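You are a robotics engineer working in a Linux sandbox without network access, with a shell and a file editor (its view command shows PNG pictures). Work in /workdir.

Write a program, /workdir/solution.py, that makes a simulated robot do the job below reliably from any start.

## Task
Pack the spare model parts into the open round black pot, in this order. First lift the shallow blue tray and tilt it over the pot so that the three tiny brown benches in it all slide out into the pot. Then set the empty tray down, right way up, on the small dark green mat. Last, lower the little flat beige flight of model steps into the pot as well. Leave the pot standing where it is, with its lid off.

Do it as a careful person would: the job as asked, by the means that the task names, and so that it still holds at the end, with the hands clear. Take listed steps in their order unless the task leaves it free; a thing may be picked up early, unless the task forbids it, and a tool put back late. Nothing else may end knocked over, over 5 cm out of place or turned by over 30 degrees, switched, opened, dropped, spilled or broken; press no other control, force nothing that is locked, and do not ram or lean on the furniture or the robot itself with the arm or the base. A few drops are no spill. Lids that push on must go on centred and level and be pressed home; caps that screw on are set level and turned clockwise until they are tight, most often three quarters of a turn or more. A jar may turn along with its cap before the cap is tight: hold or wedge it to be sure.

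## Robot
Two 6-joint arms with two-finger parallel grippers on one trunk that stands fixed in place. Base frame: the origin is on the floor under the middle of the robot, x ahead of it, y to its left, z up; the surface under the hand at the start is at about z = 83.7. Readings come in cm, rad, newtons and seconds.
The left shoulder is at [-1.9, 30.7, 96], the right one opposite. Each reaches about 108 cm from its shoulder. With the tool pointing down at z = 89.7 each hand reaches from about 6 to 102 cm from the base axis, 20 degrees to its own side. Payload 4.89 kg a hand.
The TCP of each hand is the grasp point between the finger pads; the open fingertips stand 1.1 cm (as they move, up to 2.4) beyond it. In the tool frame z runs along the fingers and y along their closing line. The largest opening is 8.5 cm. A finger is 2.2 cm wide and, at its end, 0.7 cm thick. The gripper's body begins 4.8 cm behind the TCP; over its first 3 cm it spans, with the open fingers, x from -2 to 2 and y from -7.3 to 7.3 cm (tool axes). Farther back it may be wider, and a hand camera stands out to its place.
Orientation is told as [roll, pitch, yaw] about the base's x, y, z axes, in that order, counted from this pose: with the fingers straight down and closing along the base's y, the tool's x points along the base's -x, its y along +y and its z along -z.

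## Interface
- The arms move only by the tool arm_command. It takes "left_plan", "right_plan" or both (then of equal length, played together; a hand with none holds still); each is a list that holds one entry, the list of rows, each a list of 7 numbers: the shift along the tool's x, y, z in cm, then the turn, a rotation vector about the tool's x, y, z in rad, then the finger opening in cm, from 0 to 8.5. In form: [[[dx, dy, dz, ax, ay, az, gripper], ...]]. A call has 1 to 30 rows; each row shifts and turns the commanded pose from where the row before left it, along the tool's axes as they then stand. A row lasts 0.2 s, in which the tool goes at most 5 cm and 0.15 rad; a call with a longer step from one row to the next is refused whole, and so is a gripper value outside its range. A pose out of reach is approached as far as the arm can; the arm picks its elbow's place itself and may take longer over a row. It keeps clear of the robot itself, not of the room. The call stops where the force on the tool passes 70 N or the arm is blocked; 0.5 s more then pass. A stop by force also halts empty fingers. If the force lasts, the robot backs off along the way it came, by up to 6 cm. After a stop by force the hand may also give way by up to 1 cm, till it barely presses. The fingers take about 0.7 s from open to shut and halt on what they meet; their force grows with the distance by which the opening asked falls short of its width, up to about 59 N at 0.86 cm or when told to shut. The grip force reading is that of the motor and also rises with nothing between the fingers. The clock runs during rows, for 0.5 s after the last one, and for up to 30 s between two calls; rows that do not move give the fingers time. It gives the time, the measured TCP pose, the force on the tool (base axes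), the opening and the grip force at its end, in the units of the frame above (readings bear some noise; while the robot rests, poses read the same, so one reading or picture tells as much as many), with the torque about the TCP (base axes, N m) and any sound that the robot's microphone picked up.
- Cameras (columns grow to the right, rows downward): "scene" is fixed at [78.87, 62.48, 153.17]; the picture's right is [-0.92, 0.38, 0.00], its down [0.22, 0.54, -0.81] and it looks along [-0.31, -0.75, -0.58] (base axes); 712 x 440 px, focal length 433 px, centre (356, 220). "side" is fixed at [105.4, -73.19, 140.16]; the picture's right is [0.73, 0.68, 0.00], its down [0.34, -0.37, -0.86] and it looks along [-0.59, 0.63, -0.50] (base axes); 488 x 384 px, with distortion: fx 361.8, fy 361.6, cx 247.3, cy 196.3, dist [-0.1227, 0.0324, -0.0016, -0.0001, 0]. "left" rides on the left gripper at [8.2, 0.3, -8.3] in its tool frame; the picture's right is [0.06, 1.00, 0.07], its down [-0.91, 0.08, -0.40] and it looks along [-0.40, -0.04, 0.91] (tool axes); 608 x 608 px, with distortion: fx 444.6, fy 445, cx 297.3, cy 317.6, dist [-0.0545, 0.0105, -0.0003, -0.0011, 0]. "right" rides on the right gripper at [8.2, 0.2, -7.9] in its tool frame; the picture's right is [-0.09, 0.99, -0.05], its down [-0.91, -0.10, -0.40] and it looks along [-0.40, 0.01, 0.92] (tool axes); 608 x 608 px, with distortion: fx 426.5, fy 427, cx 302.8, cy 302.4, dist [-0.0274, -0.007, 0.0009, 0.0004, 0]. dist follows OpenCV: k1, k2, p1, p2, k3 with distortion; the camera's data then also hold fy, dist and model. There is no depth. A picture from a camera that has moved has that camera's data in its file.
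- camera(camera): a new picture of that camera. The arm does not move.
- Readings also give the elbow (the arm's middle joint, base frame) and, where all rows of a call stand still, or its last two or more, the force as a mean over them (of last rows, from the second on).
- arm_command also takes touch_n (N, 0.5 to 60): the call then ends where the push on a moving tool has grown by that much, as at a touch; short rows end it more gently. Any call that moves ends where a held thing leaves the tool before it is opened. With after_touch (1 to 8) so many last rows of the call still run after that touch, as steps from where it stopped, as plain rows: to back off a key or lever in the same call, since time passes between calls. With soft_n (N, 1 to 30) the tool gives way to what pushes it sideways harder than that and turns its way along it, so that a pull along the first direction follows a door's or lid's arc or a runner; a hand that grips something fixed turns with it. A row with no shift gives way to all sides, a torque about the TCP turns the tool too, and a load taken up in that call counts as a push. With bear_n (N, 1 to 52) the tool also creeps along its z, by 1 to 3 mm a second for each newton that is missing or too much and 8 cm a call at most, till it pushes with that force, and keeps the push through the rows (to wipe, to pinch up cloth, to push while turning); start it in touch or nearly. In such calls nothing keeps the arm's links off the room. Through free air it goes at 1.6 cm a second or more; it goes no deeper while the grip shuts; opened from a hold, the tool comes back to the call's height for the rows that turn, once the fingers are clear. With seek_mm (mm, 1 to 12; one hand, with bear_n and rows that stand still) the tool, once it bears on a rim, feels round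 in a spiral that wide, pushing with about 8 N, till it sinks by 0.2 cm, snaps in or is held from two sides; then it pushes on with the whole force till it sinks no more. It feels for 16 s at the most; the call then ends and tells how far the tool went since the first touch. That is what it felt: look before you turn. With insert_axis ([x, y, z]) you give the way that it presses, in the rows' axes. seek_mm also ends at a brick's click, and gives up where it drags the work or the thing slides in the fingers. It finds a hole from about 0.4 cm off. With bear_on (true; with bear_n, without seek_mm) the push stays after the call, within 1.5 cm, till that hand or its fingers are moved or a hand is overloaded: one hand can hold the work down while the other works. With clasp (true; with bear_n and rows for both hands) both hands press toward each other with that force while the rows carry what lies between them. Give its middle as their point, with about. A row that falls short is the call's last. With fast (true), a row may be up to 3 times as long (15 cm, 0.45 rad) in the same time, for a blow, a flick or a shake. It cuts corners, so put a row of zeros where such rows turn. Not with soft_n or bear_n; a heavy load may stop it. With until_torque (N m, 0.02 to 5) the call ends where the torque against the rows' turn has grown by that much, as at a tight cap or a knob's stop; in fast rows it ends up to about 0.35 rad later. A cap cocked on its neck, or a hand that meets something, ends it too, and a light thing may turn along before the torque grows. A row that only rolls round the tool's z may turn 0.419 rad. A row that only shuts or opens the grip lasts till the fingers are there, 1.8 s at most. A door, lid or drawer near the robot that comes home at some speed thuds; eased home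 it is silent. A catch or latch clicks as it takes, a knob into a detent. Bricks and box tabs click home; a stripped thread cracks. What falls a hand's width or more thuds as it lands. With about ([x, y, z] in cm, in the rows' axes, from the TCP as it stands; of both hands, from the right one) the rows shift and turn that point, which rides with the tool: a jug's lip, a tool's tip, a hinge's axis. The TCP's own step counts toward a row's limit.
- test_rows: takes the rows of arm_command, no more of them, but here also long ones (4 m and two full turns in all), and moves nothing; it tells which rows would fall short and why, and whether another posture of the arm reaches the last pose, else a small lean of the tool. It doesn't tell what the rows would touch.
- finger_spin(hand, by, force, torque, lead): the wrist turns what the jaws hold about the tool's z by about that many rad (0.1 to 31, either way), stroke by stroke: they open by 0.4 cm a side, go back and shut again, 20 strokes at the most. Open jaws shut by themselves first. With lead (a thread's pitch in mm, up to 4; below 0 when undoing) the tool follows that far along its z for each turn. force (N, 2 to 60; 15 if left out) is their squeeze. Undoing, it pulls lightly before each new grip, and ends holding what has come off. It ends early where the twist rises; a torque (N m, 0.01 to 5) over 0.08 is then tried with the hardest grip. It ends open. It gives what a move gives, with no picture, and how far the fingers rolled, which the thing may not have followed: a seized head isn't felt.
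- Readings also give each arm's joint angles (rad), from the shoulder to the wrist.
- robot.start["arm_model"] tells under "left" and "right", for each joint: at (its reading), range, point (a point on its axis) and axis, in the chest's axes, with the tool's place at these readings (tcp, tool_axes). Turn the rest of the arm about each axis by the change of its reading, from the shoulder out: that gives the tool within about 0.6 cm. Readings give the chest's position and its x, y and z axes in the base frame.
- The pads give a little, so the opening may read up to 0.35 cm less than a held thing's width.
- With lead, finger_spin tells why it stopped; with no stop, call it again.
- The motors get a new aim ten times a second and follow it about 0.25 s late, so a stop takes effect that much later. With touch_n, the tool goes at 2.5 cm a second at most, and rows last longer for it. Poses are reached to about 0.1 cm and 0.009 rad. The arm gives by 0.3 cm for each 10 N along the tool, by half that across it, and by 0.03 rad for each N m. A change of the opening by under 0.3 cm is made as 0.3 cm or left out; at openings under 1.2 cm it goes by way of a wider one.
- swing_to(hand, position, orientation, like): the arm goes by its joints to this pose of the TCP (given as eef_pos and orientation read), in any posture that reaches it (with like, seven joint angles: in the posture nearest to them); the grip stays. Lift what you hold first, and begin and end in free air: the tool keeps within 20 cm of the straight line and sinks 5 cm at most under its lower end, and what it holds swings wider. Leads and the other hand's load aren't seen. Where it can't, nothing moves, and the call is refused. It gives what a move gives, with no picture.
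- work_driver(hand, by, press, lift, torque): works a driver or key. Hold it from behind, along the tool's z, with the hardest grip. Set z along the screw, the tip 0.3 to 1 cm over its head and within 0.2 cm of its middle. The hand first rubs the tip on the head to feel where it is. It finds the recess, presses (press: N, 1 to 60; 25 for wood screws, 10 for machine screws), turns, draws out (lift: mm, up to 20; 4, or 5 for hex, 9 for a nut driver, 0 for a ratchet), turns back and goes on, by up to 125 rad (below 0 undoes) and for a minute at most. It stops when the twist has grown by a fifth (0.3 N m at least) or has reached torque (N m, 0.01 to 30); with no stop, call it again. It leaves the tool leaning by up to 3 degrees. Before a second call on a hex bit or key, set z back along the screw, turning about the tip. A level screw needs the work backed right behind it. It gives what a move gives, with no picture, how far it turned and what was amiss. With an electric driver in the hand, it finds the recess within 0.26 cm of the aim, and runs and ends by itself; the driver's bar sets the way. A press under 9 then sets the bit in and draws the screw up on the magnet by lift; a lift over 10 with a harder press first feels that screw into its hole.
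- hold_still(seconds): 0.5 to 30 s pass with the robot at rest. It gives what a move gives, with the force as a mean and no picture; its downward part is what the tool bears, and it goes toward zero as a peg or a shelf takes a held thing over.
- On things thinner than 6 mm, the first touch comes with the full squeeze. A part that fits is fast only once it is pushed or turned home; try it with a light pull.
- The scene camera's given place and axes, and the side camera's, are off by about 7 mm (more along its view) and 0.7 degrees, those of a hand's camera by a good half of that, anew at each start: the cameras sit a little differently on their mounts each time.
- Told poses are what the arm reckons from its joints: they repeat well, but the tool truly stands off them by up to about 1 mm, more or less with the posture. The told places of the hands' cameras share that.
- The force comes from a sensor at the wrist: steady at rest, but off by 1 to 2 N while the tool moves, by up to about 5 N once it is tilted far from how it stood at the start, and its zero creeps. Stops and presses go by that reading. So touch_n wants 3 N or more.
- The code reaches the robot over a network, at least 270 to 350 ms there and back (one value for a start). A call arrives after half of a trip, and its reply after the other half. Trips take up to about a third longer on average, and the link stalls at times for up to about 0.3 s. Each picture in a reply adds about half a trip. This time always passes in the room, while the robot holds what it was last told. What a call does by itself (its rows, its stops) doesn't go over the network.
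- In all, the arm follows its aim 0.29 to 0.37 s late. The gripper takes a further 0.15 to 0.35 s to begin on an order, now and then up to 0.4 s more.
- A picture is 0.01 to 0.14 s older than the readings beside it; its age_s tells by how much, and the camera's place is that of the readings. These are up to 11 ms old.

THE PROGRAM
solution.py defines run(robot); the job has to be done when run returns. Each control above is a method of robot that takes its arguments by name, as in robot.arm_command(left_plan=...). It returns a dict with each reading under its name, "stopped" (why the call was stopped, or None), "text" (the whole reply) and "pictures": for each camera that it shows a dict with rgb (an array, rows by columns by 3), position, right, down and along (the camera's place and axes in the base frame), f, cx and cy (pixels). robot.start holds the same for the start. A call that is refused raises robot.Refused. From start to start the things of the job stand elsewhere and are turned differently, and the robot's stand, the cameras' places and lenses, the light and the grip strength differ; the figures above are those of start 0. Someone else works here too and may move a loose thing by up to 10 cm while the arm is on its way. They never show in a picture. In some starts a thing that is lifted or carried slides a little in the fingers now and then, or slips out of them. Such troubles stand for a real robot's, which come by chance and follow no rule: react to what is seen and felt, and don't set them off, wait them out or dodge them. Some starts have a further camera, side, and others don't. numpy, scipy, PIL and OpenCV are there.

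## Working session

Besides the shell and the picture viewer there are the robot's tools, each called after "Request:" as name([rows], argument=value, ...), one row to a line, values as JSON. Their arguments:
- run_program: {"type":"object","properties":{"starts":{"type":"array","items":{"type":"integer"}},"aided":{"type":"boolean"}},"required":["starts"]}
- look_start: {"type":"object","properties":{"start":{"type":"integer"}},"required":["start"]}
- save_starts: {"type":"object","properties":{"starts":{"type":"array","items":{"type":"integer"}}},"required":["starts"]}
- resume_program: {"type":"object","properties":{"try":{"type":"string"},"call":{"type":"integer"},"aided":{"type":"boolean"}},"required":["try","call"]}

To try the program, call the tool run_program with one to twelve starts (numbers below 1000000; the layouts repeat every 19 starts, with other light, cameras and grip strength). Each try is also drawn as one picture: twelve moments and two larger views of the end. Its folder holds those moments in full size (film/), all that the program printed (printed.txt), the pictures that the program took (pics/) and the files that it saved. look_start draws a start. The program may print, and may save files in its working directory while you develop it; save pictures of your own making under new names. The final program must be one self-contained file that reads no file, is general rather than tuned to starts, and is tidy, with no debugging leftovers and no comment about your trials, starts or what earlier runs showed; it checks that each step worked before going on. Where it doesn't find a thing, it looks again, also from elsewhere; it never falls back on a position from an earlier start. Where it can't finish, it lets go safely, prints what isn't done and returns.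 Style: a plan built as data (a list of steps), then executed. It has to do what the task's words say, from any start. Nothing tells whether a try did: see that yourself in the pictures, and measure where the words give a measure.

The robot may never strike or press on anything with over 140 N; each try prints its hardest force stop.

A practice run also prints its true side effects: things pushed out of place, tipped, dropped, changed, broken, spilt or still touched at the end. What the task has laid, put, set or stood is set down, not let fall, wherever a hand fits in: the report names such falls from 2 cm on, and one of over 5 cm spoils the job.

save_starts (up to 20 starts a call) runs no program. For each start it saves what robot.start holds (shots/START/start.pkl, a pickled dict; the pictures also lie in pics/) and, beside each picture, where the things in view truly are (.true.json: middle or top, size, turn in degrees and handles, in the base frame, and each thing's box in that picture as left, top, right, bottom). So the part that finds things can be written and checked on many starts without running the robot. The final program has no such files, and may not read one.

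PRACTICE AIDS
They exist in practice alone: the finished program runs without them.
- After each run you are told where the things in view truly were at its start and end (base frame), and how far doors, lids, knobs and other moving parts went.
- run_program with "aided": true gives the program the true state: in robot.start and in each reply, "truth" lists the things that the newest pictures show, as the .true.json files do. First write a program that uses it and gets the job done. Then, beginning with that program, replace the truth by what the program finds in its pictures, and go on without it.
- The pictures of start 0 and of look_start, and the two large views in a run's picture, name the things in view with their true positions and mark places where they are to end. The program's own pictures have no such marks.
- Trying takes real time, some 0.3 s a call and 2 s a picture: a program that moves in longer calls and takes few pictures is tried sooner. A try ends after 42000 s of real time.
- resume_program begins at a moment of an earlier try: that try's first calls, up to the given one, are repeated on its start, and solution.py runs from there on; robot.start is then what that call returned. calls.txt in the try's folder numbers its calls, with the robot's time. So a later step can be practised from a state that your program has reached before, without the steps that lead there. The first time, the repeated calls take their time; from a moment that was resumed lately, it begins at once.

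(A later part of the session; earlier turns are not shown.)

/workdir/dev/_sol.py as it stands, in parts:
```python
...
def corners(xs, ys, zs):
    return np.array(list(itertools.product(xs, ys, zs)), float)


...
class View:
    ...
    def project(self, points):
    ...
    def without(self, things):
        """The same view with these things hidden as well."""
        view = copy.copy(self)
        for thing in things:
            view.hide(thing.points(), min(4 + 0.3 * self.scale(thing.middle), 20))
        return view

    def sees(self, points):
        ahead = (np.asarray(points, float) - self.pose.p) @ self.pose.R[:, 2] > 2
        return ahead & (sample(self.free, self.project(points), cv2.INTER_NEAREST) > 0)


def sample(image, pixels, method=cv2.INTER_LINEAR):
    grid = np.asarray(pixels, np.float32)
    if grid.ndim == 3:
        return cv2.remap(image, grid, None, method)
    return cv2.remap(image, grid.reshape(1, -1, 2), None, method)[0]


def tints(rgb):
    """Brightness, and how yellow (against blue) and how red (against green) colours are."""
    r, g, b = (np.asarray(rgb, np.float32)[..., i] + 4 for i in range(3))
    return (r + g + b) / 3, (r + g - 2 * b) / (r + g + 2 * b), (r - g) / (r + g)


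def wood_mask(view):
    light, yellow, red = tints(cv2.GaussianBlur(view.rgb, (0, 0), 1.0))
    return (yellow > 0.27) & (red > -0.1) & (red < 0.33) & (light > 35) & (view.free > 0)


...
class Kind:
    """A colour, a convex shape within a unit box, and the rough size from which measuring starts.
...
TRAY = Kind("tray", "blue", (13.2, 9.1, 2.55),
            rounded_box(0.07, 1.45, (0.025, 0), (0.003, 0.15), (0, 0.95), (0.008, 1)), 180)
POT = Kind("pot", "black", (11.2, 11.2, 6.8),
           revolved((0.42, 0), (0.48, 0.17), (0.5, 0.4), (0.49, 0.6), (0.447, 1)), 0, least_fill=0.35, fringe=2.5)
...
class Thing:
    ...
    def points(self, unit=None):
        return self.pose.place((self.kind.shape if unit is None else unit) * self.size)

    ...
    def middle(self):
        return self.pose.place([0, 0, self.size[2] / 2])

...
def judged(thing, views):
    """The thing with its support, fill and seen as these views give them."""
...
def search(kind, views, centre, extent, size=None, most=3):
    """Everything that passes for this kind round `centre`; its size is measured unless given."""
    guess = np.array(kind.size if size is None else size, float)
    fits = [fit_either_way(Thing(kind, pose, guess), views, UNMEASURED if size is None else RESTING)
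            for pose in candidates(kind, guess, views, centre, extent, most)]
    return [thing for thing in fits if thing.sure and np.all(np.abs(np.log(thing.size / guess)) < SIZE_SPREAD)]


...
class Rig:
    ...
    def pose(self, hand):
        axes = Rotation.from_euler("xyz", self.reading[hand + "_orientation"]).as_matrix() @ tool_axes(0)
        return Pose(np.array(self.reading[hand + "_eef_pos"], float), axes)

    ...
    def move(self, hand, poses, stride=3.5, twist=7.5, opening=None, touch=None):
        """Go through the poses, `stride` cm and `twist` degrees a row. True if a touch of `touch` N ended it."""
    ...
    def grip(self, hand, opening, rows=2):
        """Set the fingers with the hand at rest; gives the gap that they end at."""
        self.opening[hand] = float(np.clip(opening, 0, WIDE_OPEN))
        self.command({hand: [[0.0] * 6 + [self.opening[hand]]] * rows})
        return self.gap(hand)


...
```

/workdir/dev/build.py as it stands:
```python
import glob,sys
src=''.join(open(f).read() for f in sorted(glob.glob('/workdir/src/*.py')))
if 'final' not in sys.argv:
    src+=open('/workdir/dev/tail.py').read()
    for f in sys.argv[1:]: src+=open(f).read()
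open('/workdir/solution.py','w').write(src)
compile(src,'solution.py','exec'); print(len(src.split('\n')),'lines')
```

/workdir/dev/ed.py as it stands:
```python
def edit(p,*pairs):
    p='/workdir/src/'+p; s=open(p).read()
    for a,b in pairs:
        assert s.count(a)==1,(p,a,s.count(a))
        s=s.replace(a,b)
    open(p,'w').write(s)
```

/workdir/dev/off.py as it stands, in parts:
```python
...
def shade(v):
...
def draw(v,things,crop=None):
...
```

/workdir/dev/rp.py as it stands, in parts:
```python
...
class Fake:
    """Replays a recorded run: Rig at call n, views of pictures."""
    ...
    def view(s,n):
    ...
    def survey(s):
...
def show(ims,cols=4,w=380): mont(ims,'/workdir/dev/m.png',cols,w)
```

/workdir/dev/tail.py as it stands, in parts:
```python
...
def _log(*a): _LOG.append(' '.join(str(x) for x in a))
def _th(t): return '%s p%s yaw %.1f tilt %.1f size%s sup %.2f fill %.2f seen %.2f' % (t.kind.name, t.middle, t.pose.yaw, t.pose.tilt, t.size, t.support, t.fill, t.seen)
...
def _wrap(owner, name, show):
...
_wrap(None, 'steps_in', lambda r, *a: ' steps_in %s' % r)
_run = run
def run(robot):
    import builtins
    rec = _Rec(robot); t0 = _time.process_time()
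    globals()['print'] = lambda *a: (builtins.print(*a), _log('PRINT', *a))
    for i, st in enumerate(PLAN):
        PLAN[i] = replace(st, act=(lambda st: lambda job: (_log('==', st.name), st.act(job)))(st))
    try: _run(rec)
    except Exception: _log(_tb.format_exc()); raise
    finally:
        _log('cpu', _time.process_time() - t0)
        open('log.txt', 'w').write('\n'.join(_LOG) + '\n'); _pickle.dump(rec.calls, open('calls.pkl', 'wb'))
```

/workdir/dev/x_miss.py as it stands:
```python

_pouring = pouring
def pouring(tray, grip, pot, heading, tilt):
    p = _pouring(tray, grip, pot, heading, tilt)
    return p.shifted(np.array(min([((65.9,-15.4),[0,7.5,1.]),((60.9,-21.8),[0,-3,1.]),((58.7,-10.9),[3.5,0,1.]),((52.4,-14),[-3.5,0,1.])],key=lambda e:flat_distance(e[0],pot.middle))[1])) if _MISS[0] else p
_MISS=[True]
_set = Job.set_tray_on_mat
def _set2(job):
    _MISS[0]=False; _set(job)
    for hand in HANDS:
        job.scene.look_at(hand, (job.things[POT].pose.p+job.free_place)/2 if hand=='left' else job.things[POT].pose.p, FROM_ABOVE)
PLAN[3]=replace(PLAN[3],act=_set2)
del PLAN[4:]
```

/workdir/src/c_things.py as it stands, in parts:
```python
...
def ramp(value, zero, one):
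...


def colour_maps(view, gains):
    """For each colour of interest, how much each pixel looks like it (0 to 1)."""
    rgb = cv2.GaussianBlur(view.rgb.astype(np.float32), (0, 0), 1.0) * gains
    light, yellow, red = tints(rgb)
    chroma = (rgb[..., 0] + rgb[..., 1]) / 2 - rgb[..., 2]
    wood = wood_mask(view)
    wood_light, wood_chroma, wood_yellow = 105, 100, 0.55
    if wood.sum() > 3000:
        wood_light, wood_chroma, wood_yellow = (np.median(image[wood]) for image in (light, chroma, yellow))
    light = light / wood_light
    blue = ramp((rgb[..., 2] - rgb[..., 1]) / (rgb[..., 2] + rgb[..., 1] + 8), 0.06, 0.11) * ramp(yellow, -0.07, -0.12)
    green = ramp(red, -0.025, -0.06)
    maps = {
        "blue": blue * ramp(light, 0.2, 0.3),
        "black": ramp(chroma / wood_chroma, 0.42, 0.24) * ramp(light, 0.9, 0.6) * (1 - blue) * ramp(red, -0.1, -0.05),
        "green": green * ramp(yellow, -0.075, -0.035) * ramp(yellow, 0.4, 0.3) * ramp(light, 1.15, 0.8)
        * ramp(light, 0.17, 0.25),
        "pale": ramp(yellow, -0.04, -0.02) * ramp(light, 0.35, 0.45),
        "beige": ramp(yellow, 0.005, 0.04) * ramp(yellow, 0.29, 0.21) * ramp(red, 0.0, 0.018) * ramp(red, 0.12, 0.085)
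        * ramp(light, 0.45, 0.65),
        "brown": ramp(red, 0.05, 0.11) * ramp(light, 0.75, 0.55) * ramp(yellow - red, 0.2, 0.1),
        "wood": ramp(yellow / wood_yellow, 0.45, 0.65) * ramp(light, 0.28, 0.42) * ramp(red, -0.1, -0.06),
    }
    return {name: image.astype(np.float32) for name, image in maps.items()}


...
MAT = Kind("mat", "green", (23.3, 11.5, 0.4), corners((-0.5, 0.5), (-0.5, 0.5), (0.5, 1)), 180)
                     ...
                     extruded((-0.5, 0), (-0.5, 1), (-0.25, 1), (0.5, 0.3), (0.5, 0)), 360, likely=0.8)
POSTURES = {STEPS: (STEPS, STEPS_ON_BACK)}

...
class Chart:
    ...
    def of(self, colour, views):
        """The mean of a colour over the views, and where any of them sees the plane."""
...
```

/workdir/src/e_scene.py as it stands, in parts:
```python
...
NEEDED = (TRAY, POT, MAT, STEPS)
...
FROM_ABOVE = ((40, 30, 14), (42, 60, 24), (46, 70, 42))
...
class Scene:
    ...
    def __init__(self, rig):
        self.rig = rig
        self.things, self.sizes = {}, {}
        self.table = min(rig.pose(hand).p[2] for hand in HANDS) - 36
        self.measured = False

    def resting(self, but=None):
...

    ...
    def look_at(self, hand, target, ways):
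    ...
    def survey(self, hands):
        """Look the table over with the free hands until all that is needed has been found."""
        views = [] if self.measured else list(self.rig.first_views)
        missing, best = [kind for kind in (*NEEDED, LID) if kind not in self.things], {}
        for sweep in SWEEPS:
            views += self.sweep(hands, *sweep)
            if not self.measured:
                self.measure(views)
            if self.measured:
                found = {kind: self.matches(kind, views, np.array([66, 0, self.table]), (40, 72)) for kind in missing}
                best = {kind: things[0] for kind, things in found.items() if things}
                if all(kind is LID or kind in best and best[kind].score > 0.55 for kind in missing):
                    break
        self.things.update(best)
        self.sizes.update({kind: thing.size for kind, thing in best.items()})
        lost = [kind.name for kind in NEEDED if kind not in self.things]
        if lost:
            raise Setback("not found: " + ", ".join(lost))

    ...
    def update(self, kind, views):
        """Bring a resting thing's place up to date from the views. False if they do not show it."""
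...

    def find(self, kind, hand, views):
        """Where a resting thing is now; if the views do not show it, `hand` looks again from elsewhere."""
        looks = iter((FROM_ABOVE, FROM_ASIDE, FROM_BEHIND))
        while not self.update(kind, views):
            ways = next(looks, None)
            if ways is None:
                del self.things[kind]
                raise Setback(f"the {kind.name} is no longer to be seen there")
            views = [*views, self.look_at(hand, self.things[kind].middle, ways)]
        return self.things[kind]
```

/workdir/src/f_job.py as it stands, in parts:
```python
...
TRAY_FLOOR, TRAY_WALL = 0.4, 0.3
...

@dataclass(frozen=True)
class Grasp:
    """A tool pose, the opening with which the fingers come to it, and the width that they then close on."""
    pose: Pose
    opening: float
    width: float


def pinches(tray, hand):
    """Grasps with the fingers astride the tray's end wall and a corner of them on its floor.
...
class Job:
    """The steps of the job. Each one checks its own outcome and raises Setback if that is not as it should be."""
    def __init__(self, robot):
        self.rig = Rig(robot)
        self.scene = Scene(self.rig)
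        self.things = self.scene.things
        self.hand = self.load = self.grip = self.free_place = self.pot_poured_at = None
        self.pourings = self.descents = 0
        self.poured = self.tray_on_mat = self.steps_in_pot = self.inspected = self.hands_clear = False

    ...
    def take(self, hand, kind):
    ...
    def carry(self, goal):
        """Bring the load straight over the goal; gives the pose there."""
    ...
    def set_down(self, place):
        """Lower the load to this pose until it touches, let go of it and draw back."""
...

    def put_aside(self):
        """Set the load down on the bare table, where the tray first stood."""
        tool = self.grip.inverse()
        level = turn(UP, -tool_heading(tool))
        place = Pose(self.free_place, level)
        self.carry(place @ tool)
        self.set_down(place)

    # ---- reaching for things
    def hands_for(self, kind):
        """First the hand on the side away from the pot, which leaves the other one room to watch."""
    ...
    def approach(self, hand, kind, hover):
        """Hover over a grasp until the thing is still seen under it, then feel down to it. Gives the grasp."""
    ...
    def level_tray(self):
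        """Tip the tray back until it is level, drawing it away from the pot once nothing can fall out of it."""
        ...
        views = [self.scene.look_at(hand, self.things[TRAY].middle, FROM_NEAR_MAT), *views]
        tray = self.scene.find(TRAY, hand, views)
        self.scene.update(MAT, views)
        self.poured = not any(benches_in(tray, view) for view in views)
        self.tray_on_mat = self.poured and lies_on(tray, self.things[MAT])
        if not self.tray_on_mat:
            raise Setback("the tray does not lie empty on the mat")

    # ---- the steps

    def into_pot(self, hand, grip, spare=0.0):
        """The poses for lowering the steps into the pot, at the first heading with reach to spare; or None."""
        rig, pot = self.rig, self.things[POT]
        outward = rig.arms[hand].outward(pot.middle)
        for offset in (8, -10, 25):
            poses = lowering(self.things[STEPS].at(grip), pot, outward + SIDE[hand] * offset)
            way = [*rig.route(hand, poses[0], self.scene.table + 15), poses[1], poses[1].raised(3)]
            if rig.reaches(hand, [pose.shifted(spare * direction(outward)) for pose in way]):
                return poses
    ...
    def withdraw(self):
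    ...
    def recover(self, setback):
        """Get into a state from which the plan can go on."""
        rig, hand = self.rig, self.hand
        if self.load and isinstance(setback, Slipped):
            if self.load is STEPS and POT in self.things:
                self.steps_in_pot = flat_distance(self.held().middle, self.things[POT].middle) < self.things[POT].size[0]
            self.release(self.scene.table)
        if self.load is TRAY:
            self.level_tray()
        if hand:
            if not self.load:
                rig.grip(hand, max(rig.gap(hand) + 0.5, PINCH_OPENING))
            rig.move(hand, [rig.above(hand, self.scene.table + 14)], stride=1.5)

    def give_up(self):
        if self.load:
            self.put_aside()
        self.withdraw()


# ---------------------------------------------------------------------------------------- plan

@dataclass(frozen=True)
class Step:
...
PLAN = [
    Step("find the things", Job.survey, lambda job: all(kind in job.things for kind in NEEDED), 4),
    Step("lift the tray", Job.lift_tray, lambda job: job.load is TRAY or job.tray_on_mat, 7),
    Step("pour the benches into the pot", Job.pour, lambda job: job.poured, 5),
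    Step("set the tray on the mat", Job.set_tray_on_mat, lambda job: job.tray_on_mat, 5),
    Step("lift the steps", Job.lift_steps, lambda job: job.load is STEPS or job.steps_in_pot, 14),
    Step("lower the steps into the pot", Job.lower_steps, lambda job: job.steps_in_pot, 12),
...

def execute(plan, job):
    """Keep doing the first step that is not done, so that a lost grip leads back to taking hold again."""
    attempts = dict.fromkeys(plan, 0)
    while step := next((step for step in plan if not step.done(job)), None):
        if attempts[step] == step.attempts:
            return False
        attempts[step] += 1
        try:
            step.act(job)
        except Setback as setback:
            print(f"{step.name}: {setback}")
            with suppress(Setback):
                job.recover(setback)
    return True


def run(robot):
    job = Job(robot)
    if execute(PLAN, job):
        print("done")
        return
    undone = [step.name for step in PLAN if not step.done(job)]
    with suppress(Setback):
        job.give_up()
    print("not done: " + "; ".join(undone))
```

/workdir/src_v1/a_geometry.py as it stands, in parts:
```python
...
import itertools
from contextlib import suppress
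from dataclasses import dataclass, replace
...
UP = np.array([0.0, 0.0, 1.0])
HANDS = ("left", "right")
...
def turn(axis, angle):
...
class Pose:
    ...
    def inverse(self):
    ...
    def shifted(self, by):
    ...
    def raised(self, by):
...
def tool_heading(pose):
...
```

```bash
cd /workdir && python3 dev/build.py && cd dev && cat > t_stray.py <<'E'
from rp import *
F=Fake('/workdir/runs/019_start29'); sc=F.survey()
ns=list(F.files)
print(ns)
show([shade(F.view(n)) for n in ns[-6:]],3,560)
E
python3 t_stray.py; ls /workdir/runs
```

```text
1560 lines
[2, 3, 5, 6, 8, 9, 11, 12, 15, 18, 20, 21, 26, 27, 30, 31, 34, 35, 39, 40, 48, 49, 53, 54, 59, 62, 65, 68]
002_start0
003_start0
004_start17
004_start6
005_start1
005_start11
005_start2
005_start3
005_start4
005_start5
005_start8
005_start9
006_start0
006_start8
007_start8
009_start8
010_start1
011_start1
012_start21
013_start22
013_start23
013_start24
013_start25
013_start26
013_start28
013_start29
013_start30
014_start28
015_start28
016_start28
017_start31
017_start32
017_start33
017_start34
017_start35
017_start36
017_start37
017_start38
018_start29
018_start34
019_start22
019_start25
019_start29
019_start34
```

View /workdir/dev/m.png

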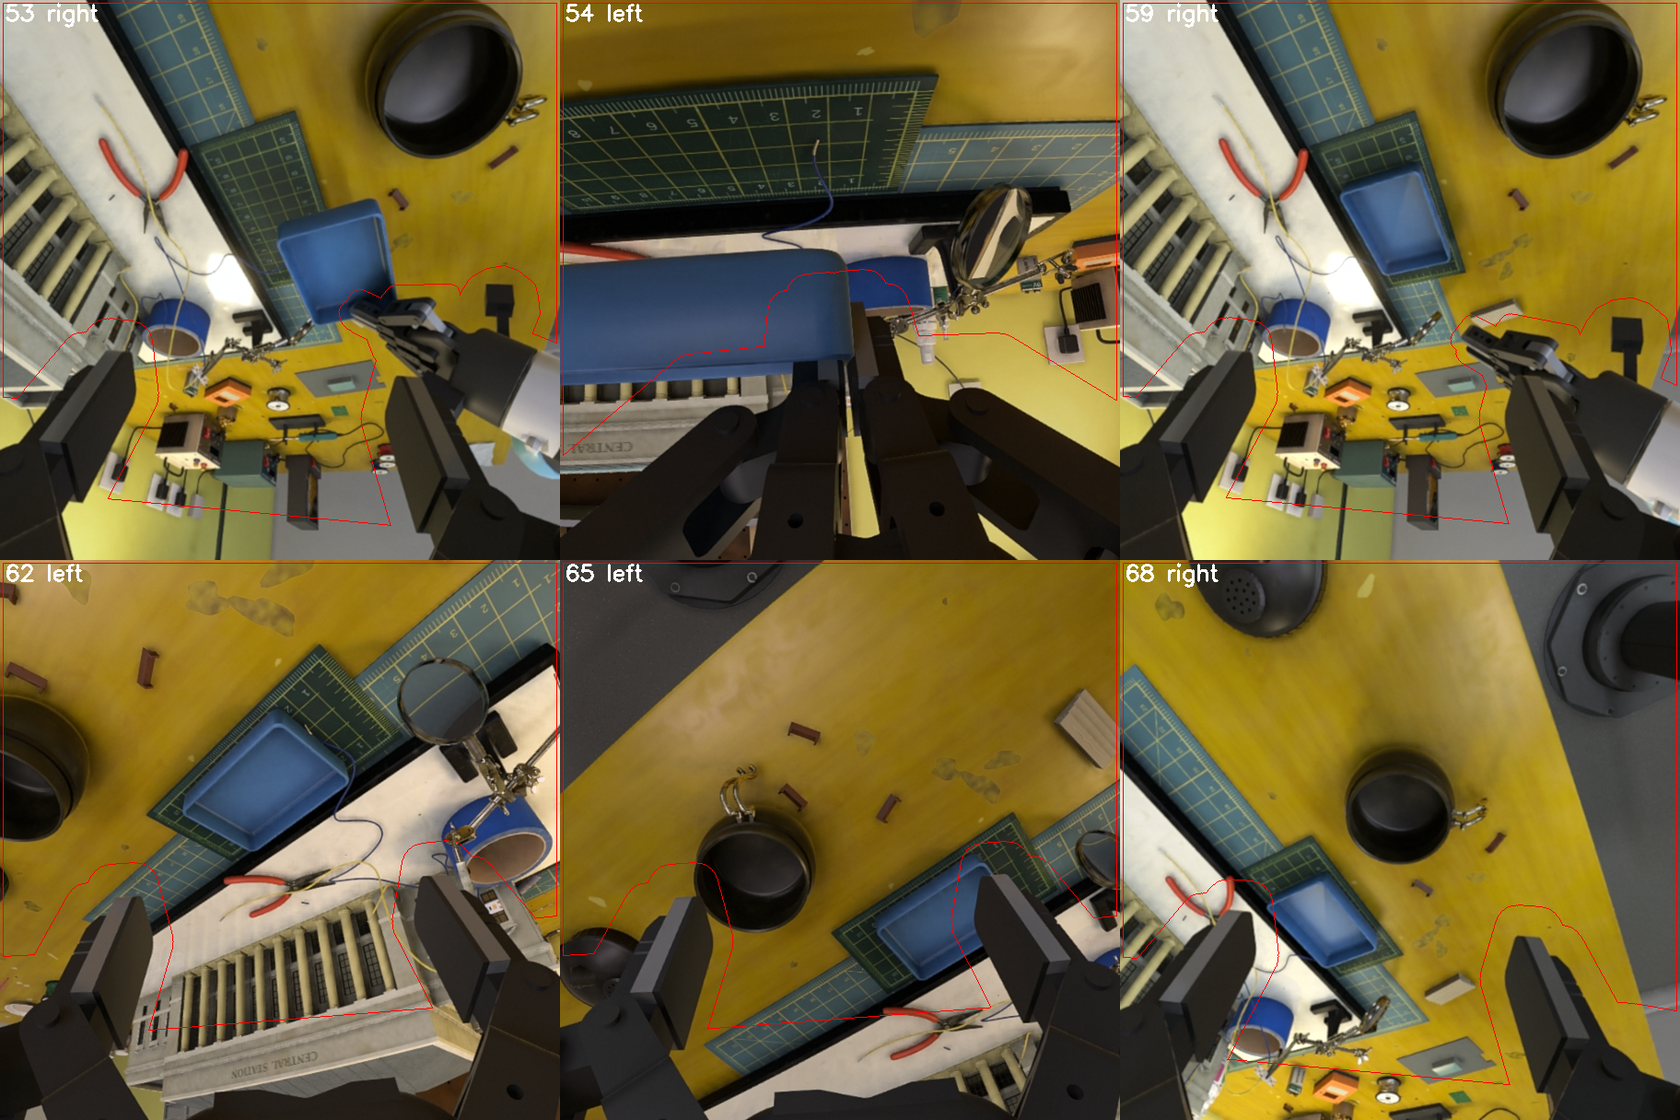

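```bash
cd /workdir/dev && cat > t_stray.py <<'E'
from rp import *
BENCH = Kind("bench", "brown", (2.8, 0.95, 0.95), corners((-0.5, 0.5), (-0.5, 0.5), (0, 1)), 180, least_fill=0.3)
ims=[]
for run in sys.argv[1:]:
    F=Fake('/workdir/runs/'+run); sc=F.survey()
    ns=list(F.files)
    V=[F.view(n) for n in ns[-2:]]
    sc.update(POT,V); pot=sc.things[POT]
    for vs,tag in ((V[:1],'a'),(V[1:],'b'),(V,'ab')):
        vs=[v.without([pot]) for v in vs]
        found=search(BENCH,vs,pot.pose.p,(25,25),BENCH.size,most=6)
        print(run,tag,[(t.middle[:2].round(1).tolist(),round(t.pose.yaw),round(t.support,2),round(t.fill,2)) for t in found])
    for v in V:
        ims+= [draw(v,found),cv2.cvtColor((v.maps['brown']*255).astype(np.uint8),cv2.COLOR_GRAY2RGB)]
show(ims,4,450)
E
python3 t_stray.py 019_start29 019_start34 019_start22 019_start25
```

```text
019_start29 a [([62.6, -8.8], 11, np.float64(0.91), np.float64(0.48)), ([57.8, -4.3], 36, np.float64(0.96), np.float64(0.51)), ([69.1, -1.5], -64, np.float64(0.95), np.float64(0.36))]
019_start29 b []
019_start29 ab [([62.6, -8.8], 11, np.float64(0.85), np.float64(0.47)), ([57.9, -4.3], 36, np.float64(0.71), np.float64(0.4))]
019_start34 a []
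019_start34 b []
019_start34 ab []
019_start22 a []
019_start22 b []
019_start22 ab []
019_start25 a []
019_start25 b []
019_start25 ab []
```

View /workdir/dev/m.png

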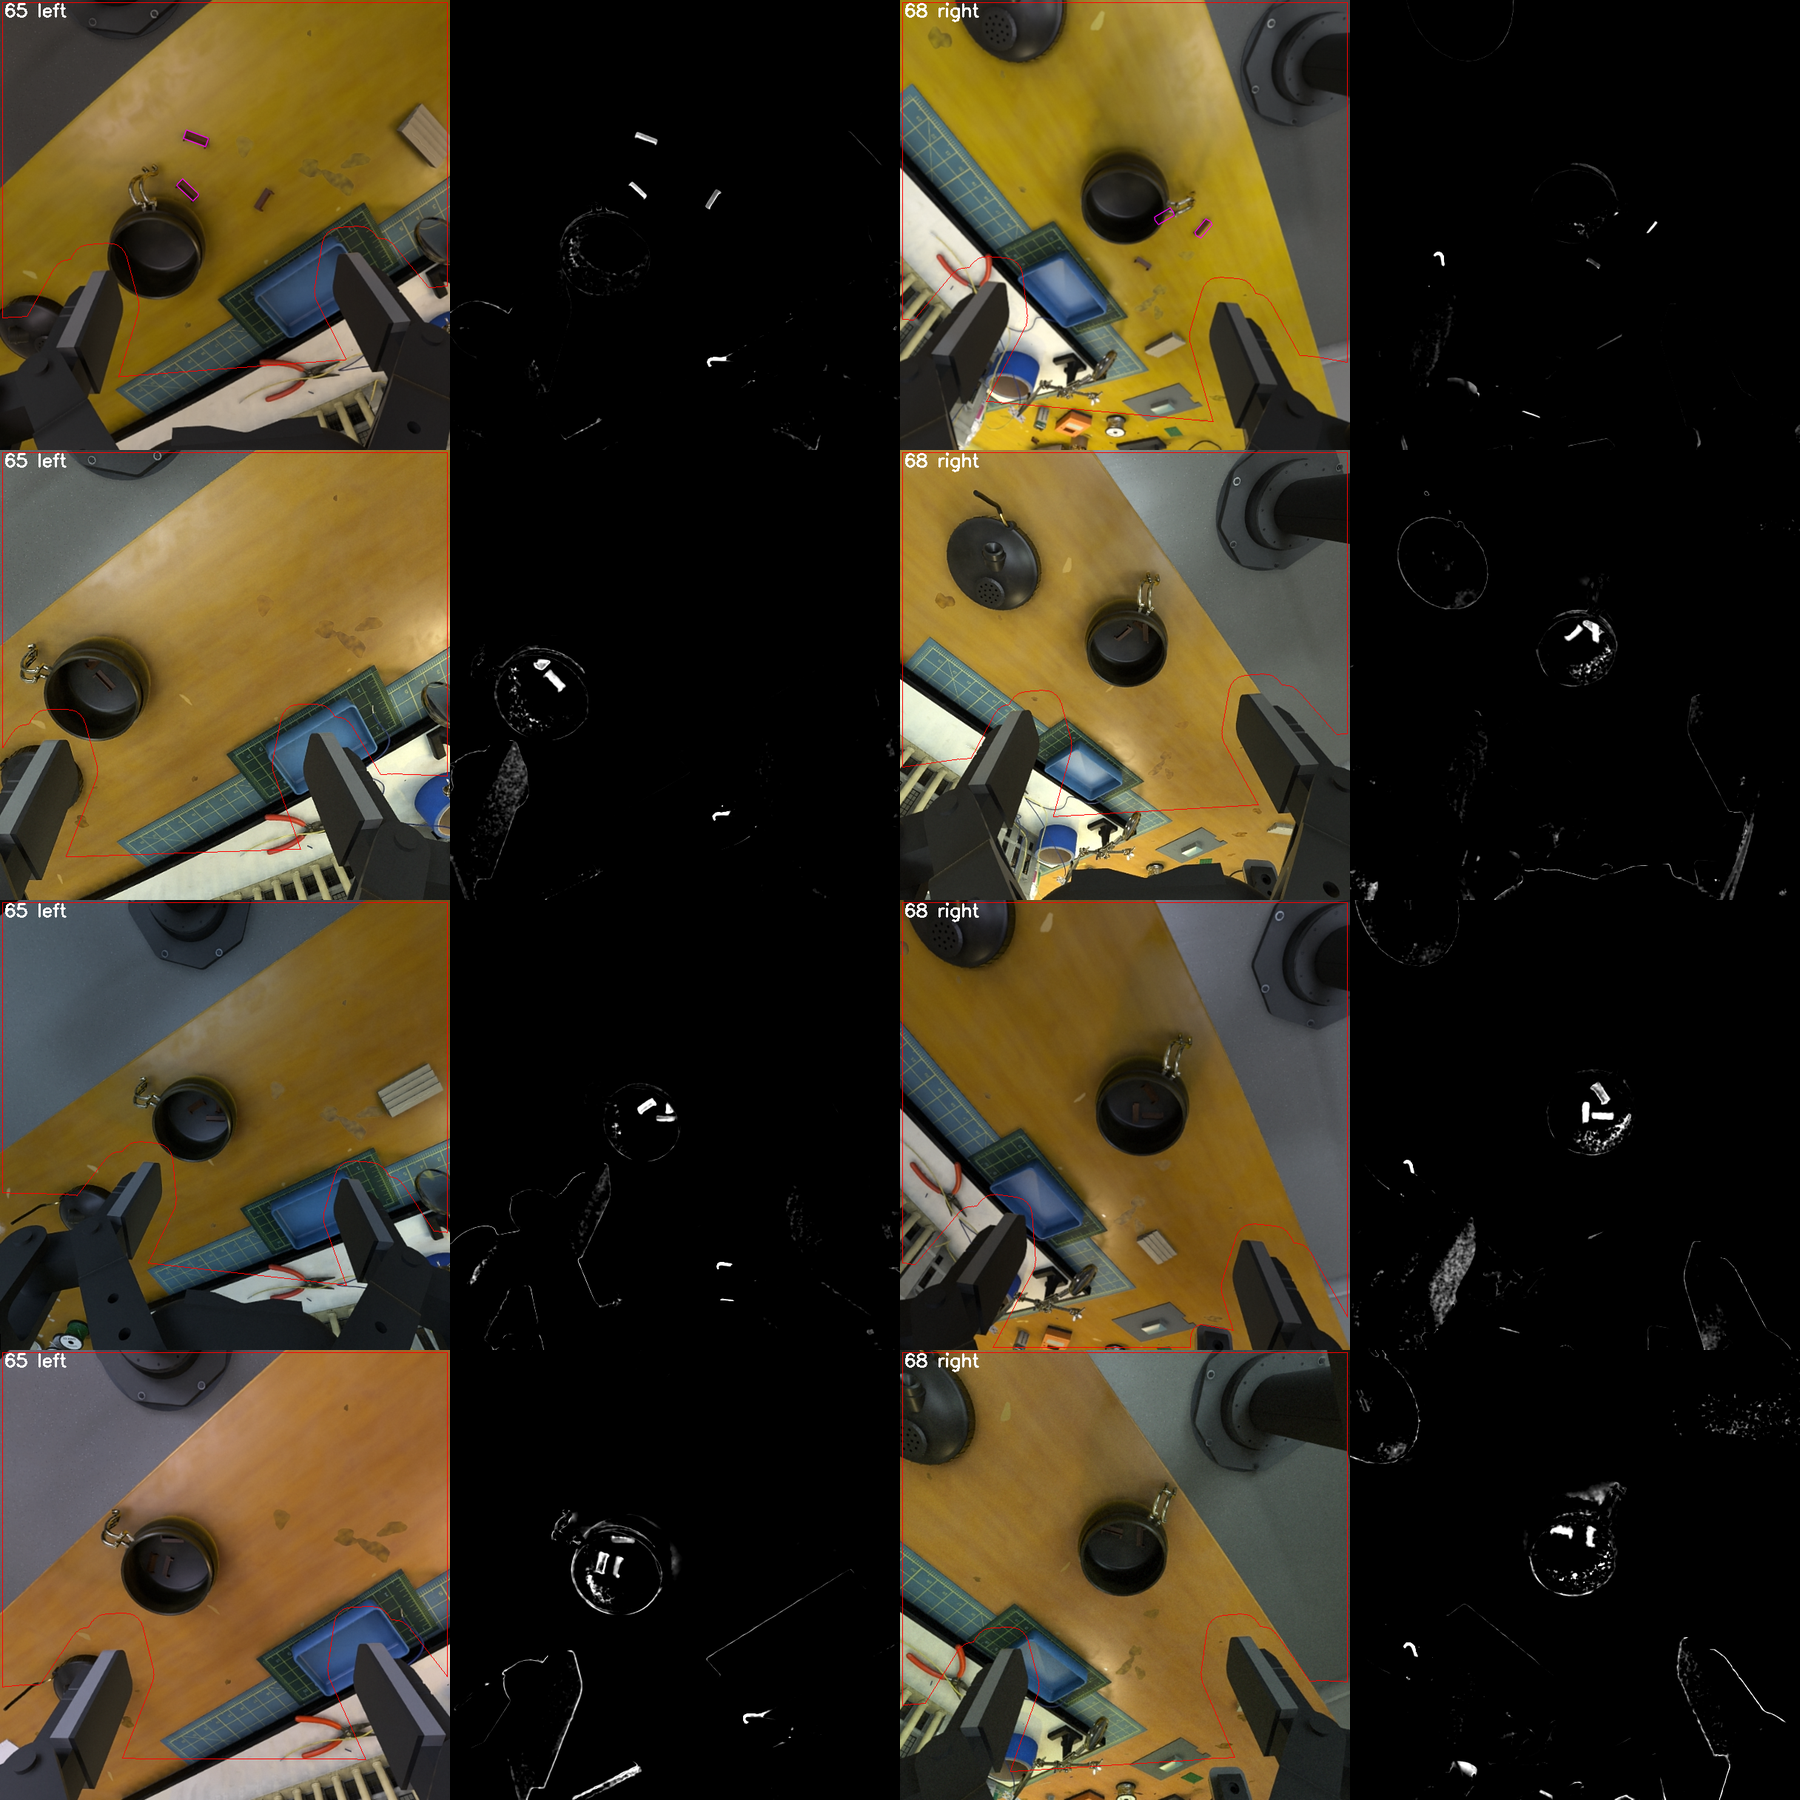

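```bash
cd /workdir/dev && cat > t_stray2.py <<'E'
from rp import *
F=Fake('/workdir/runs/019_start29'); sc=F.survey()
B=np.array([(62.7,-8.9),(58.0,-4.3),(69.3,-1.3)])
for n in (53,59,62,65,68):
    v=F.view(n); rgb=cv2.GaussianBlur(v.rgb.astype(np.float32),(0,0),1.0)*F.rig.gains[v.name]; L,Y,R=tints(rgb); w=wood_mask(v)
    print(n,v.name,'wood',[round(float(np.median(a[w])),2) for a in (L,Y,R)],F.rig.gains[v.name])
    for b in B:
        p=np.array([[*b,sc.table+.5]])
        if v.sees(p)[0]: print('   ',[round(float(sample(a,v.project(p))[0]),3) for a in (L/np.median(L[w]),Y,R)])
# benches in the tray before pouring
for run in sorted(glob.glob('/workdir/runs/01[37]_*')):
    try:
        F=Fake(run); sc=F.survey(); tray=sc.things[TRAY]
    except Exception as e: print(run,e); continue
    out=[]
    for v in F.V[2:]+[F.view(n) for n in list(F.files)[8:10]]:
        x, y = np.mgrid[-0.45:0.45:60j, -0.43:0.43:40j]
        floor = tray.points(np.stack([x, y, np.full_like(x, 0.3)], -1))
        s=v.sees(floor)
        if s.mean()>.9: out.append('%s %.3f'%(v.name[0],(s&(sample(v.maps['brown'],v.project(floor))>.4)).mean()))
    print(os.path.basename(run),out)
E
python3 t_stray2.py
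```

```text
53 right wood [97.9, 0.66, 0.1] [1.   0.99 1.02]
    [0.067, 0.205, 0.05]
    [0.695, 0.334, 0.175]
    [0.637, 0.392, 0.202]
59 right wood [105.29, 0.67, 0.1] [1.   0.99 1.02]
    [0.066, 0.227, 0.041]
    [0.695, 0.327, 0.17]
    [0.642, 0.382, 0.197]
62 left wood [101.12, 0.62, 0.09] [0.94 0.99 1.07]
    [0.613, 0.247, 0.191]
    [0.575, 0.335, 0.242]
65 left wood [85.91, 0.62, 0.09] [0.94 0.99 1.07]
    [0.502, 0.293, 0.22]
    [0.578, 0.307, 0.231]
    [0.531, 0.404, 0.219]
68 right wood [110.31, 0.65, 0.09] [1.   0.99 1.02]
    [0.353, 0.265, 0.069]
    [0.564, 0.365, 0.202]
    [0.731, 0.387, 0.144]
013_start22 ['l 0.000', 'l 0.005', 'l 0.092', 'r 0.062', 'l 0.068']
013_start23 ['l 0.000', 'l 0.080', 'r 0.068', 'l 0.079']
013_start24 ['r 0.045', 'r 0.032', 'r 0.072', 'l 0.049', 'r 0.046', 'l 0.081']
013_start25 ['l 0.011', 'l 0.079', 'r 0.064', 'l 0.071']
013_start26 ['r 0.031', 'r 0.031', 'r 0.067', 'r 0.050', 'l 0.074']
013_start28 ['l 0.000', 'r 0.031', 'r 0.032', 'l 0.070', 'r 0.068', 'r 0.059', 'l 0.071']
013_start29 ['l 0.015', 'l 0.113', 'r 0.064', 'l 0.084']
013_start30 ['r 0.041', 'r 0.037', 'r 0.090', 'l 0.042', 'r 0.045', 'r 0.043', 'l 0.078']
017_start31 ['r 0.033', 'r 0.080', 'r 0.005', 'r 0.047', 'l 0.070']
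017_start32 ['l 0.049', 'r 0.049', 'r 0.048', 'l 0.103', 'r 0.103', 'r 0.060', 'r 0.059', 'l 0.080']
017_start33 ['l 0.000', 'r 0.030', 'r 0.037', 'l 0.081', 'r 0.077', 'l 0.043', 'r 0.058', 'l 0.083']
017_start34 ['l 0.005', 'r 0.050', 'l 0.090', 'l 0.045']
017_start35 ['l 0.049', 'r 0.046', 'r 0.033', 'l 0.105', 'r 0.084', 'l 0.048', 'r 0.047', 'r 0.038', 'l 0.069']
017_start36 ['l 0.029', 'l 0.098', 'r 0.053', 'l 0.078']
017_start37 ['r 0.047', 'r 0.046', 'r 0.107', 'r 0.052', 'r 0.059', 'l 0.065']
017_start38 ['r 0.047', 'r 0.052', 'r 0.097', 'r 0.051', 'r 0.060', 'l 0.079']
```

```bash
cd /workdir && rm -rf src_v2 && cp -r src src_v2 && cd dev && python3 - <<'E'
from ed import edit
edit('c_things.py',
('''    wood_light, wood_chroma, wood_yellow = 105, 100, 0.55
    if wood.sum() > 3000:
        wood_light, wood_chroma, wood_yellow = (np.median(image[wood]) for image in (light, chroma, yellow))
''','''    wood_light, wood_chroma, wood_yellow, wood_red = 105, 100, 0.55, 0.15
    if wood.sum() > 3000:
        wood_light, wood_chroma, wood_yellow, wood_red = (np.median(of[wood]) for of in (light, chroma, yellow, red))
'''),
('''        "brown": ramp(red, 0.05, 0.11) * ramp(light, 0.75, 0.55) * ramp(yellow - red, 0.2, 0.1),
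''','''        "brown": ramp(red, 0.05, 0.11) * ramp(light, 0.88, 0.7)
        * ramp((yellow - red) / max(wood_yellow - wood_red, 0.25), 0.6, 0.4),
'''),
('''POSTURES = {''','''BENCH = Kind("bench", "brown", (2.8, 0.95, 0.95), corners((-0.5, 0.5), (-0.5, 0.5), (0, 1)), 180, least_fill=0.4)
POSTURES = {'''))
E
cat > t_stray.py <<'E'
from rp import *
from multiprocessing import Pool
def fmt(found): return [(t.middle[:2].round(1).tolist(),round(t.pose.yaw),round(float(t.support),2),round(float(t.fill),2)) for t in found]
def one(run):
    out=[]
    F=Fake(run); sc=F.survey()
    ns=list(F.files)
    if '/018' in run or '/019' in run:
        V=[F.view(n) for n in ns[-2:]]
        pot=sc.things[POT]
        for vs,tag in ((V[:1],'a'),(V[1:],'b'),(V,'ab')):
            vs=[v.without([pot]) for v in vs]
            out.append((tag,fmt(search(BENCH,vs,pot.pose.p,(25,30),BENCH.size,most=8))))
    else:
        for v in F.V[2:]:
            vs=[v.without([t for t in sc.things.values() if t.kind is not MAT])]
            f=search(BENCH,vs,sc.things[POT].pose.p,(25,40),BENCH.size,most=8)
            if f: out.append((v.tag,fmt(f)))
    return os.path.basename(run),out
runs=[r for a in sys.argv[1:] for r in sorted(glob.glob('/workdir/runs/'+a+'*'))]
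for r,o in Pool(4).imap(one,runs): print(r,o)
E
nproc; python3 t_stray.py 019 018 013 017
```

```text
2
019_start22 [('a', []), ('b', []), ('ab', [])]
019_start25 [('a', []), ('b', []), ('ab', [])]
019_start29 [('a', [([57.8, -4.3], 36, 0.96, 0.96), ([69.1, -1.5], -64, 0.96, 0.79), ([62.6, -8.8], 12, 0.96, 0.8)]), ('b', [([69.2, -1.7], -63, 0.76, 0.71), ([58.1, -4.8], 36, 0.57, 0.52)]), ('ab', [([69.1, -1.5], -64, 0.81, 0.76), ([62.6, -8.8], 12, 0.92, 0.75), ([57.9, -4.3], 36, 0.73, 0.77)])]
019_start34 [('a', []), ('b', []), ('ab', [])]
018_start29 [('a', []), ('b', []), ('ab', [])]
018_start34 [('a', []), ('b', []), ('ab', [])]
013_start22 []
013_start23 []
013_start24 []
013_start25 []
013_start26 [('3', [([81.4, -30.8], 50, 0.83, 0.53)])]
013_start28 [('9', [([84.0, -46.0], -94, 0.54, 0.47)]), ('11', [([84.5, -20.4], 77, 0.6, 0.45), ([85.3, -21.0], 165, 0.51, 0.49)])]
013_start29 []
013_start30 [('9', [([93.5, -25.0], 65, 0.62, 0.51)]), ('11', [([91.8, -27.7], 46, 0.63, 0.71)])]
017_start31 []
017_start32 []
017_start33 [('6', [([90.0, -15.8], -89, 0.54, 0.44)]), ('11', [([90.1, -19.8], 82, 0.55, 0.52), ([67.8, 2.3], 8, 0.61, 0.55), ([72.2, 4.9], 22, 0.74, 0.48)])]
017_start34 []
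017_start35 [('6', [([55.6, -30.8], -26, 0.63, 0.49)]), ('8', [([49.6, 1.5], 84, 0.76, 0.76), ([50.4, 11.8], 86, 0.68, 0.73), ([49.9, 4.3], 86, 0.73, 0.76), ([50.2, 9.5], 85, 0.69, 0.76), ([50.6, 14.1], -94, 0.69, 0.7)]), ('9', [([47.9, -27.2], -93, 0.55, 0.58)])]
017_start36 [('2', [([69.5, 8.2], 27, 0.59, 0.45), ([88.4, -12.2], -150, 0.68, 0.49)]), ('8', [([88.6, -14.5], -106, 0.57, 0.52), ([45.4, 14.9], -87, 0.61, 0.44), ([45.3, 16.7], -88, 0.66, 0.55)]), ('9', [([47.8, -42.8], -91, 0.57, 0.52)]), ('11', [([86.9, -15.1], 77, 0.52, 0.57), ([86.3, -15.6], -62, 0.53, 0.67)])]
017_start37 [('2', [([74.4, -0.8], 21, 0.77, 0.55), ([70.3, -3.2], 13, 0.63, 0.52)]), ('3', [([70.3, -3.2], -5, 0.7, 0.49)]), ('5', [([70.2, -2.9], 1, 0.5, 0.63), ([72.8, 1.3], 67, 0.63, 0.42)]), ('12', [([72.9, 1.3], 68, 0.59, 0.46), ([72.2, -2.3], 38, 0.55, 0.53)])]
017_start38 []
```

```bash
cd /workdir/dev && python3 - <<'E'
from ed import edit
edit('e_scene.py',
('''        self.things, self.sizes = {}, {}
''','''        self.things, self.sizes, self.first_views = {}, {BENCH: np.array(BENCH.size)}, []
'''),
('''        lost = [kind.name for kind in NEEDED''','''        self.first_views = self.first_views or [view.without(self.resting(MAT)) for view in views]
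        lost = [kind.name for kind in NEEDED'''),
('''    def find(self, kind, hand, views):''','''    def strays(self, views, centre):
        """The benches that lie on the table: things like them where the first views showed nothing brown."""
        found = search(BENCH, [view.without(self.resting(MAT)) for view in views], centre, (25, 35), BENCH.size, 8)
        return [bench for bench in found if bench.score > 0.45 and judged(bench, self.first_views).fill < 0.1]

    def find(self, kind, hand, views):'''))
edit('f_job.py',
('''self.poured = self.tray_on_mat = self.steps_in_pot = self.inspected = self.hands_clear = False''',
 '''self.poured = self.tray_on_mat = self.none_astray = False
        self.steps_in_pot = self.inspected = self.hands_clear = False'''),
('''    def put_aside(self):
        """Set the load down on the bare table, where the tray first stood."""
        tool = self.grip.inverse()
        level = turn(UP, -tool_heading(tool))
        place = Pose(self.free_place, level)
        self.carry(place @ tool)
        self.set_down(place)
''','''    def put(self, point):
        tool = self.grip.inverse()
        place = Pose(point, turn(UP, -tool_heading(tool)))
        self.carry(place @ tool)
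        self.set_down(place)

    def put_aside(self):
        """Set the load down on the bare table, where the tray first stood."""
        self.put(self.free_place)
'''),
('''    # ---- the steps

''','''    def gather_strays(self):
        """Look round the pot. A bench that fell beside it goes back into the tray, to be poured again."""
        rig, scene = self.rig, self.scene
        centre = (2 * self.things[POT].pose.p + self.free_place) / 3
        strays = scene.strays([scene.look_at(hand, centre, FROM_ABOVE) for hand in HANDS], centre)
        self.none_astray = not strays
        for bench in strays:
            self.things[BENCH] = bench
            hand = self.hand = self.hands_for(BENCH)[0]
            self.approach(hand, BENCH, 4.0)
            rig.move(hand, [rig.pose(hand).raised(0.2)])
            rig.grip(hand, 0.3)
            self.take(hand, BENCH)
            self.put(self.things[TRAY].pose.p + TRAY_FLOOR * UP)
            del self.things[BENCH]
            self.poured = self.tray_on_mat = False

    # ---- the steps

'''),
('''        if self.load is TRAY:
            self.level_tray()
        if hand:''','''        if self.load is TRAY:
            self.level_tray()
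        if self.load is BENCH:
            self.put_aside()
        if hand:'''),
('''@dataclass(frozen=True)
class Step:
    name: str
    act: object
    done: object
    attempts: int
''','''@dataclass(frozen=True)
class Step:
    """`act` does it and `done` tells whether that is so; the rest of the plan needs it only if it is `vital`."""
    name: str
    act: Callable
    done: Callable
    attempts: int
    vital: bool = True
'''),
('''job.load is TRAY or job.tray_on_mat, 7),''','''job.load is TRAY or job.tray_on_mat, 14),'''),
('''job.poured, 5),''','''job.poured, 10),'''),
('''lambda job: job.tray_on_mat, 5),
''','''lambda job: job.tray_on_mat, 10),
    Step("leave no bench beside the pot", Job.gather_strays, lambda job: job.none_astray, 5, vital=False),
'''))
s=open('/workdir/src/f_job.py').read()
s=s[:s.index('def execute(')]+'''def execute(plan, job):
    """Keep doing the first step that is not done, so that a lost grip leads back to taking hold again.

    Gives the steps that are left undone.
    """
    left = {step: step.attempts for step in plan}
    while True:
        undone = [step for step in plan if not step.done(job)]
        step = next((step for step in undone if step.vital or left[step]), None)
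        if step is None or not left[step]:
            return undone
        left[step] -= 1
        try:
            step.act(job)
        except Exception as trouble:
            print(f"{step.name}: {trouble}")
            with suppress(Exception):
                job.recover(trouble)


def run(robot):
    job = Job(robot)
    undone = execute(PLAN, job)
    if not job.hands_clear:
        job.give_up()
    print("not done: " + "; ".join(step.name for step in undone) if undone else "done")
'''
s=s.replace('''    def give_up(self):
        if self.load:
            self.put_aside()
        self.withdraw()
''','''    def give_up(self):
        """Set down what is held and draw back, as far as that can still be done."""
        for _ in range(2):
            with suppress(Exception):
                if self.load:
                    self.put_aside()
        with suppress(Exception):
            self.withdraw()
''')
open('/workdir/src/f_job.py','w').write(s)
edit('a_geometry.py',('from contextlib','from collections.abc import Callable\nfrom contextlib'))
t=open('tail.py').read()
t=t.replace('''(lambda st: lambda job: (_log('==', st.name), st.act(job)))(st)''','''(lambda st: lambda job: _act(st, job))(st)''').replace('''_run = run
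''','''def _act(st, job):
    _log('==', st.name)
    try: st.act(job)
    except Setback: raise
    except Exception: _log(_tb.format_exc()); print('BUG'); raise
_wrap(Scene, 'strays', lambda r, *a: ' strays %s' % [_th(t) for t in r])
_recover = Job.recover
def _recover2(job, s):
    try: _recover(job, s)
    except Exception: _log('in recover', _tb.format_exc()); raise
Job.recover = _recover2
_run = run
''')
open('tail.py','w').write(t)
open('x_miss.py','w').write('''
_pouring = pouring
_MISS = [True]
def pouring(tray, grip, pot, heading, tilt):
    p = _pouring(tray, grip, pot, heading, tilt)
    return p.shifted(np.array([0, 7.5, 1.])) if _MISS[0] else p
_set = Job.set_tray_on_mat
def _set2(job):
    _MISS[0] = False; _set(job)
PLAN[3] = replace(PLAN[3], act=_set2)
''')
E
cd /workdir; python3 dev/build.py dev/x_miss.py
```

```text
1620 lines
```

Request:
run_program(starts=[29], aided=true)

```text
start 29: the program ran to its end; ended at 372 s after 193 calls; force stops 1, the hardest at 70 N; side effects: none; picture: runs/020_start29/film.png
truly, at the start (base frame, cm): parts tray middle [61.2, 4.3, 88.0], turned -87.0 degrees; airbrush cleaning pot middle [64.4, -13.9, 90.3], turned -135.0 degrees; model waiting bench middle [59.7, 4.2, 87.7], turned -87.0 degrees; model waiting bench middle [62.7, 4.4, 87.7], turned -87.0 degrees; model waiting bench middle [61.2, 4.3, 87.7], turned -87.0 degrees; small craft mat middle [84.1, -2.1, 87.0], turned -87.0 degrees; model entrance steps middle [73.8, 20.8, 87.3], turned -161.0 degrees
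truly, at the end (base frame, cm): parts tray middle [83.9, -2.5, 88.6], turned -86.0 degrees; airbrush cleaning pot middle [66.9, -11.8, 90.3], turned -138.0 degrees; model waiting bench middle [61.3, 4.0, 87.3], turned 0.0 degrees; model waiting bench middle [70.0, -2.8, 87.1], turned -85.0 degrees; model waiting bench middle [62.5, -10.0, 87.3], turned 46.0 degrees; small craft mat middle [84.1, -2.1, 87.0], turned -87.0 degrees; model entrance steps middle [68.3, -13.5, 87.8], turned 144.0 degrees; cleaning pot lid middle [66.7, -40.8, 91.5], turned -87.0 degrees
truly, parts that move: magnifier turns from -5 (shut) to 95 (open) degrees: -0.2 at the start, -0.4 to -0.2 on the way, -0.4 at the end; magnifier wing nut turns from -180 (shut) to 90 (open) degrees: 0 at the start, 0 to 0 on the way, 0 at the end; spare clamp pin turns from -50 (shut) to 50 (open) degrees: -0 at the start, -0 to -0 on the way, -0 at the end; spare-clamp wing nut turns from -180 (shut) to 90 (open) degrees: 0 at the start, 0 to 0 on the way, 0 at the end; stand cross bar turns from -60 (shut) to 60 (open) degrees: 0 at the start, 0 to 0 on the way, 0 at the end; clip wing nut turns from -180 (shut) to 90 (open) degrees: -0 at the start, -0 to -0 on the way, -0 at the end; bar wing nut turns from -180 (shut) to 90 (open) degrees: 0 at the start, 0 to 0 on the way, 0 at the end; clip arm turns from -60 (shut) to 60 (open) degrees: -0 at the start, -0 to -0 on the way, -0 at the end
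leave no bench beside the pot: the left hand fell short of its goal
leave no bench beside the pot: the left hand cannot get there
leave no bench beside the pot: the left hand cannot get there
leave no bench beside the pot: the left hand cannot get there
leave no bench beside the pot: the left hand cannot get there
not done: leave no bench beside the pot
```

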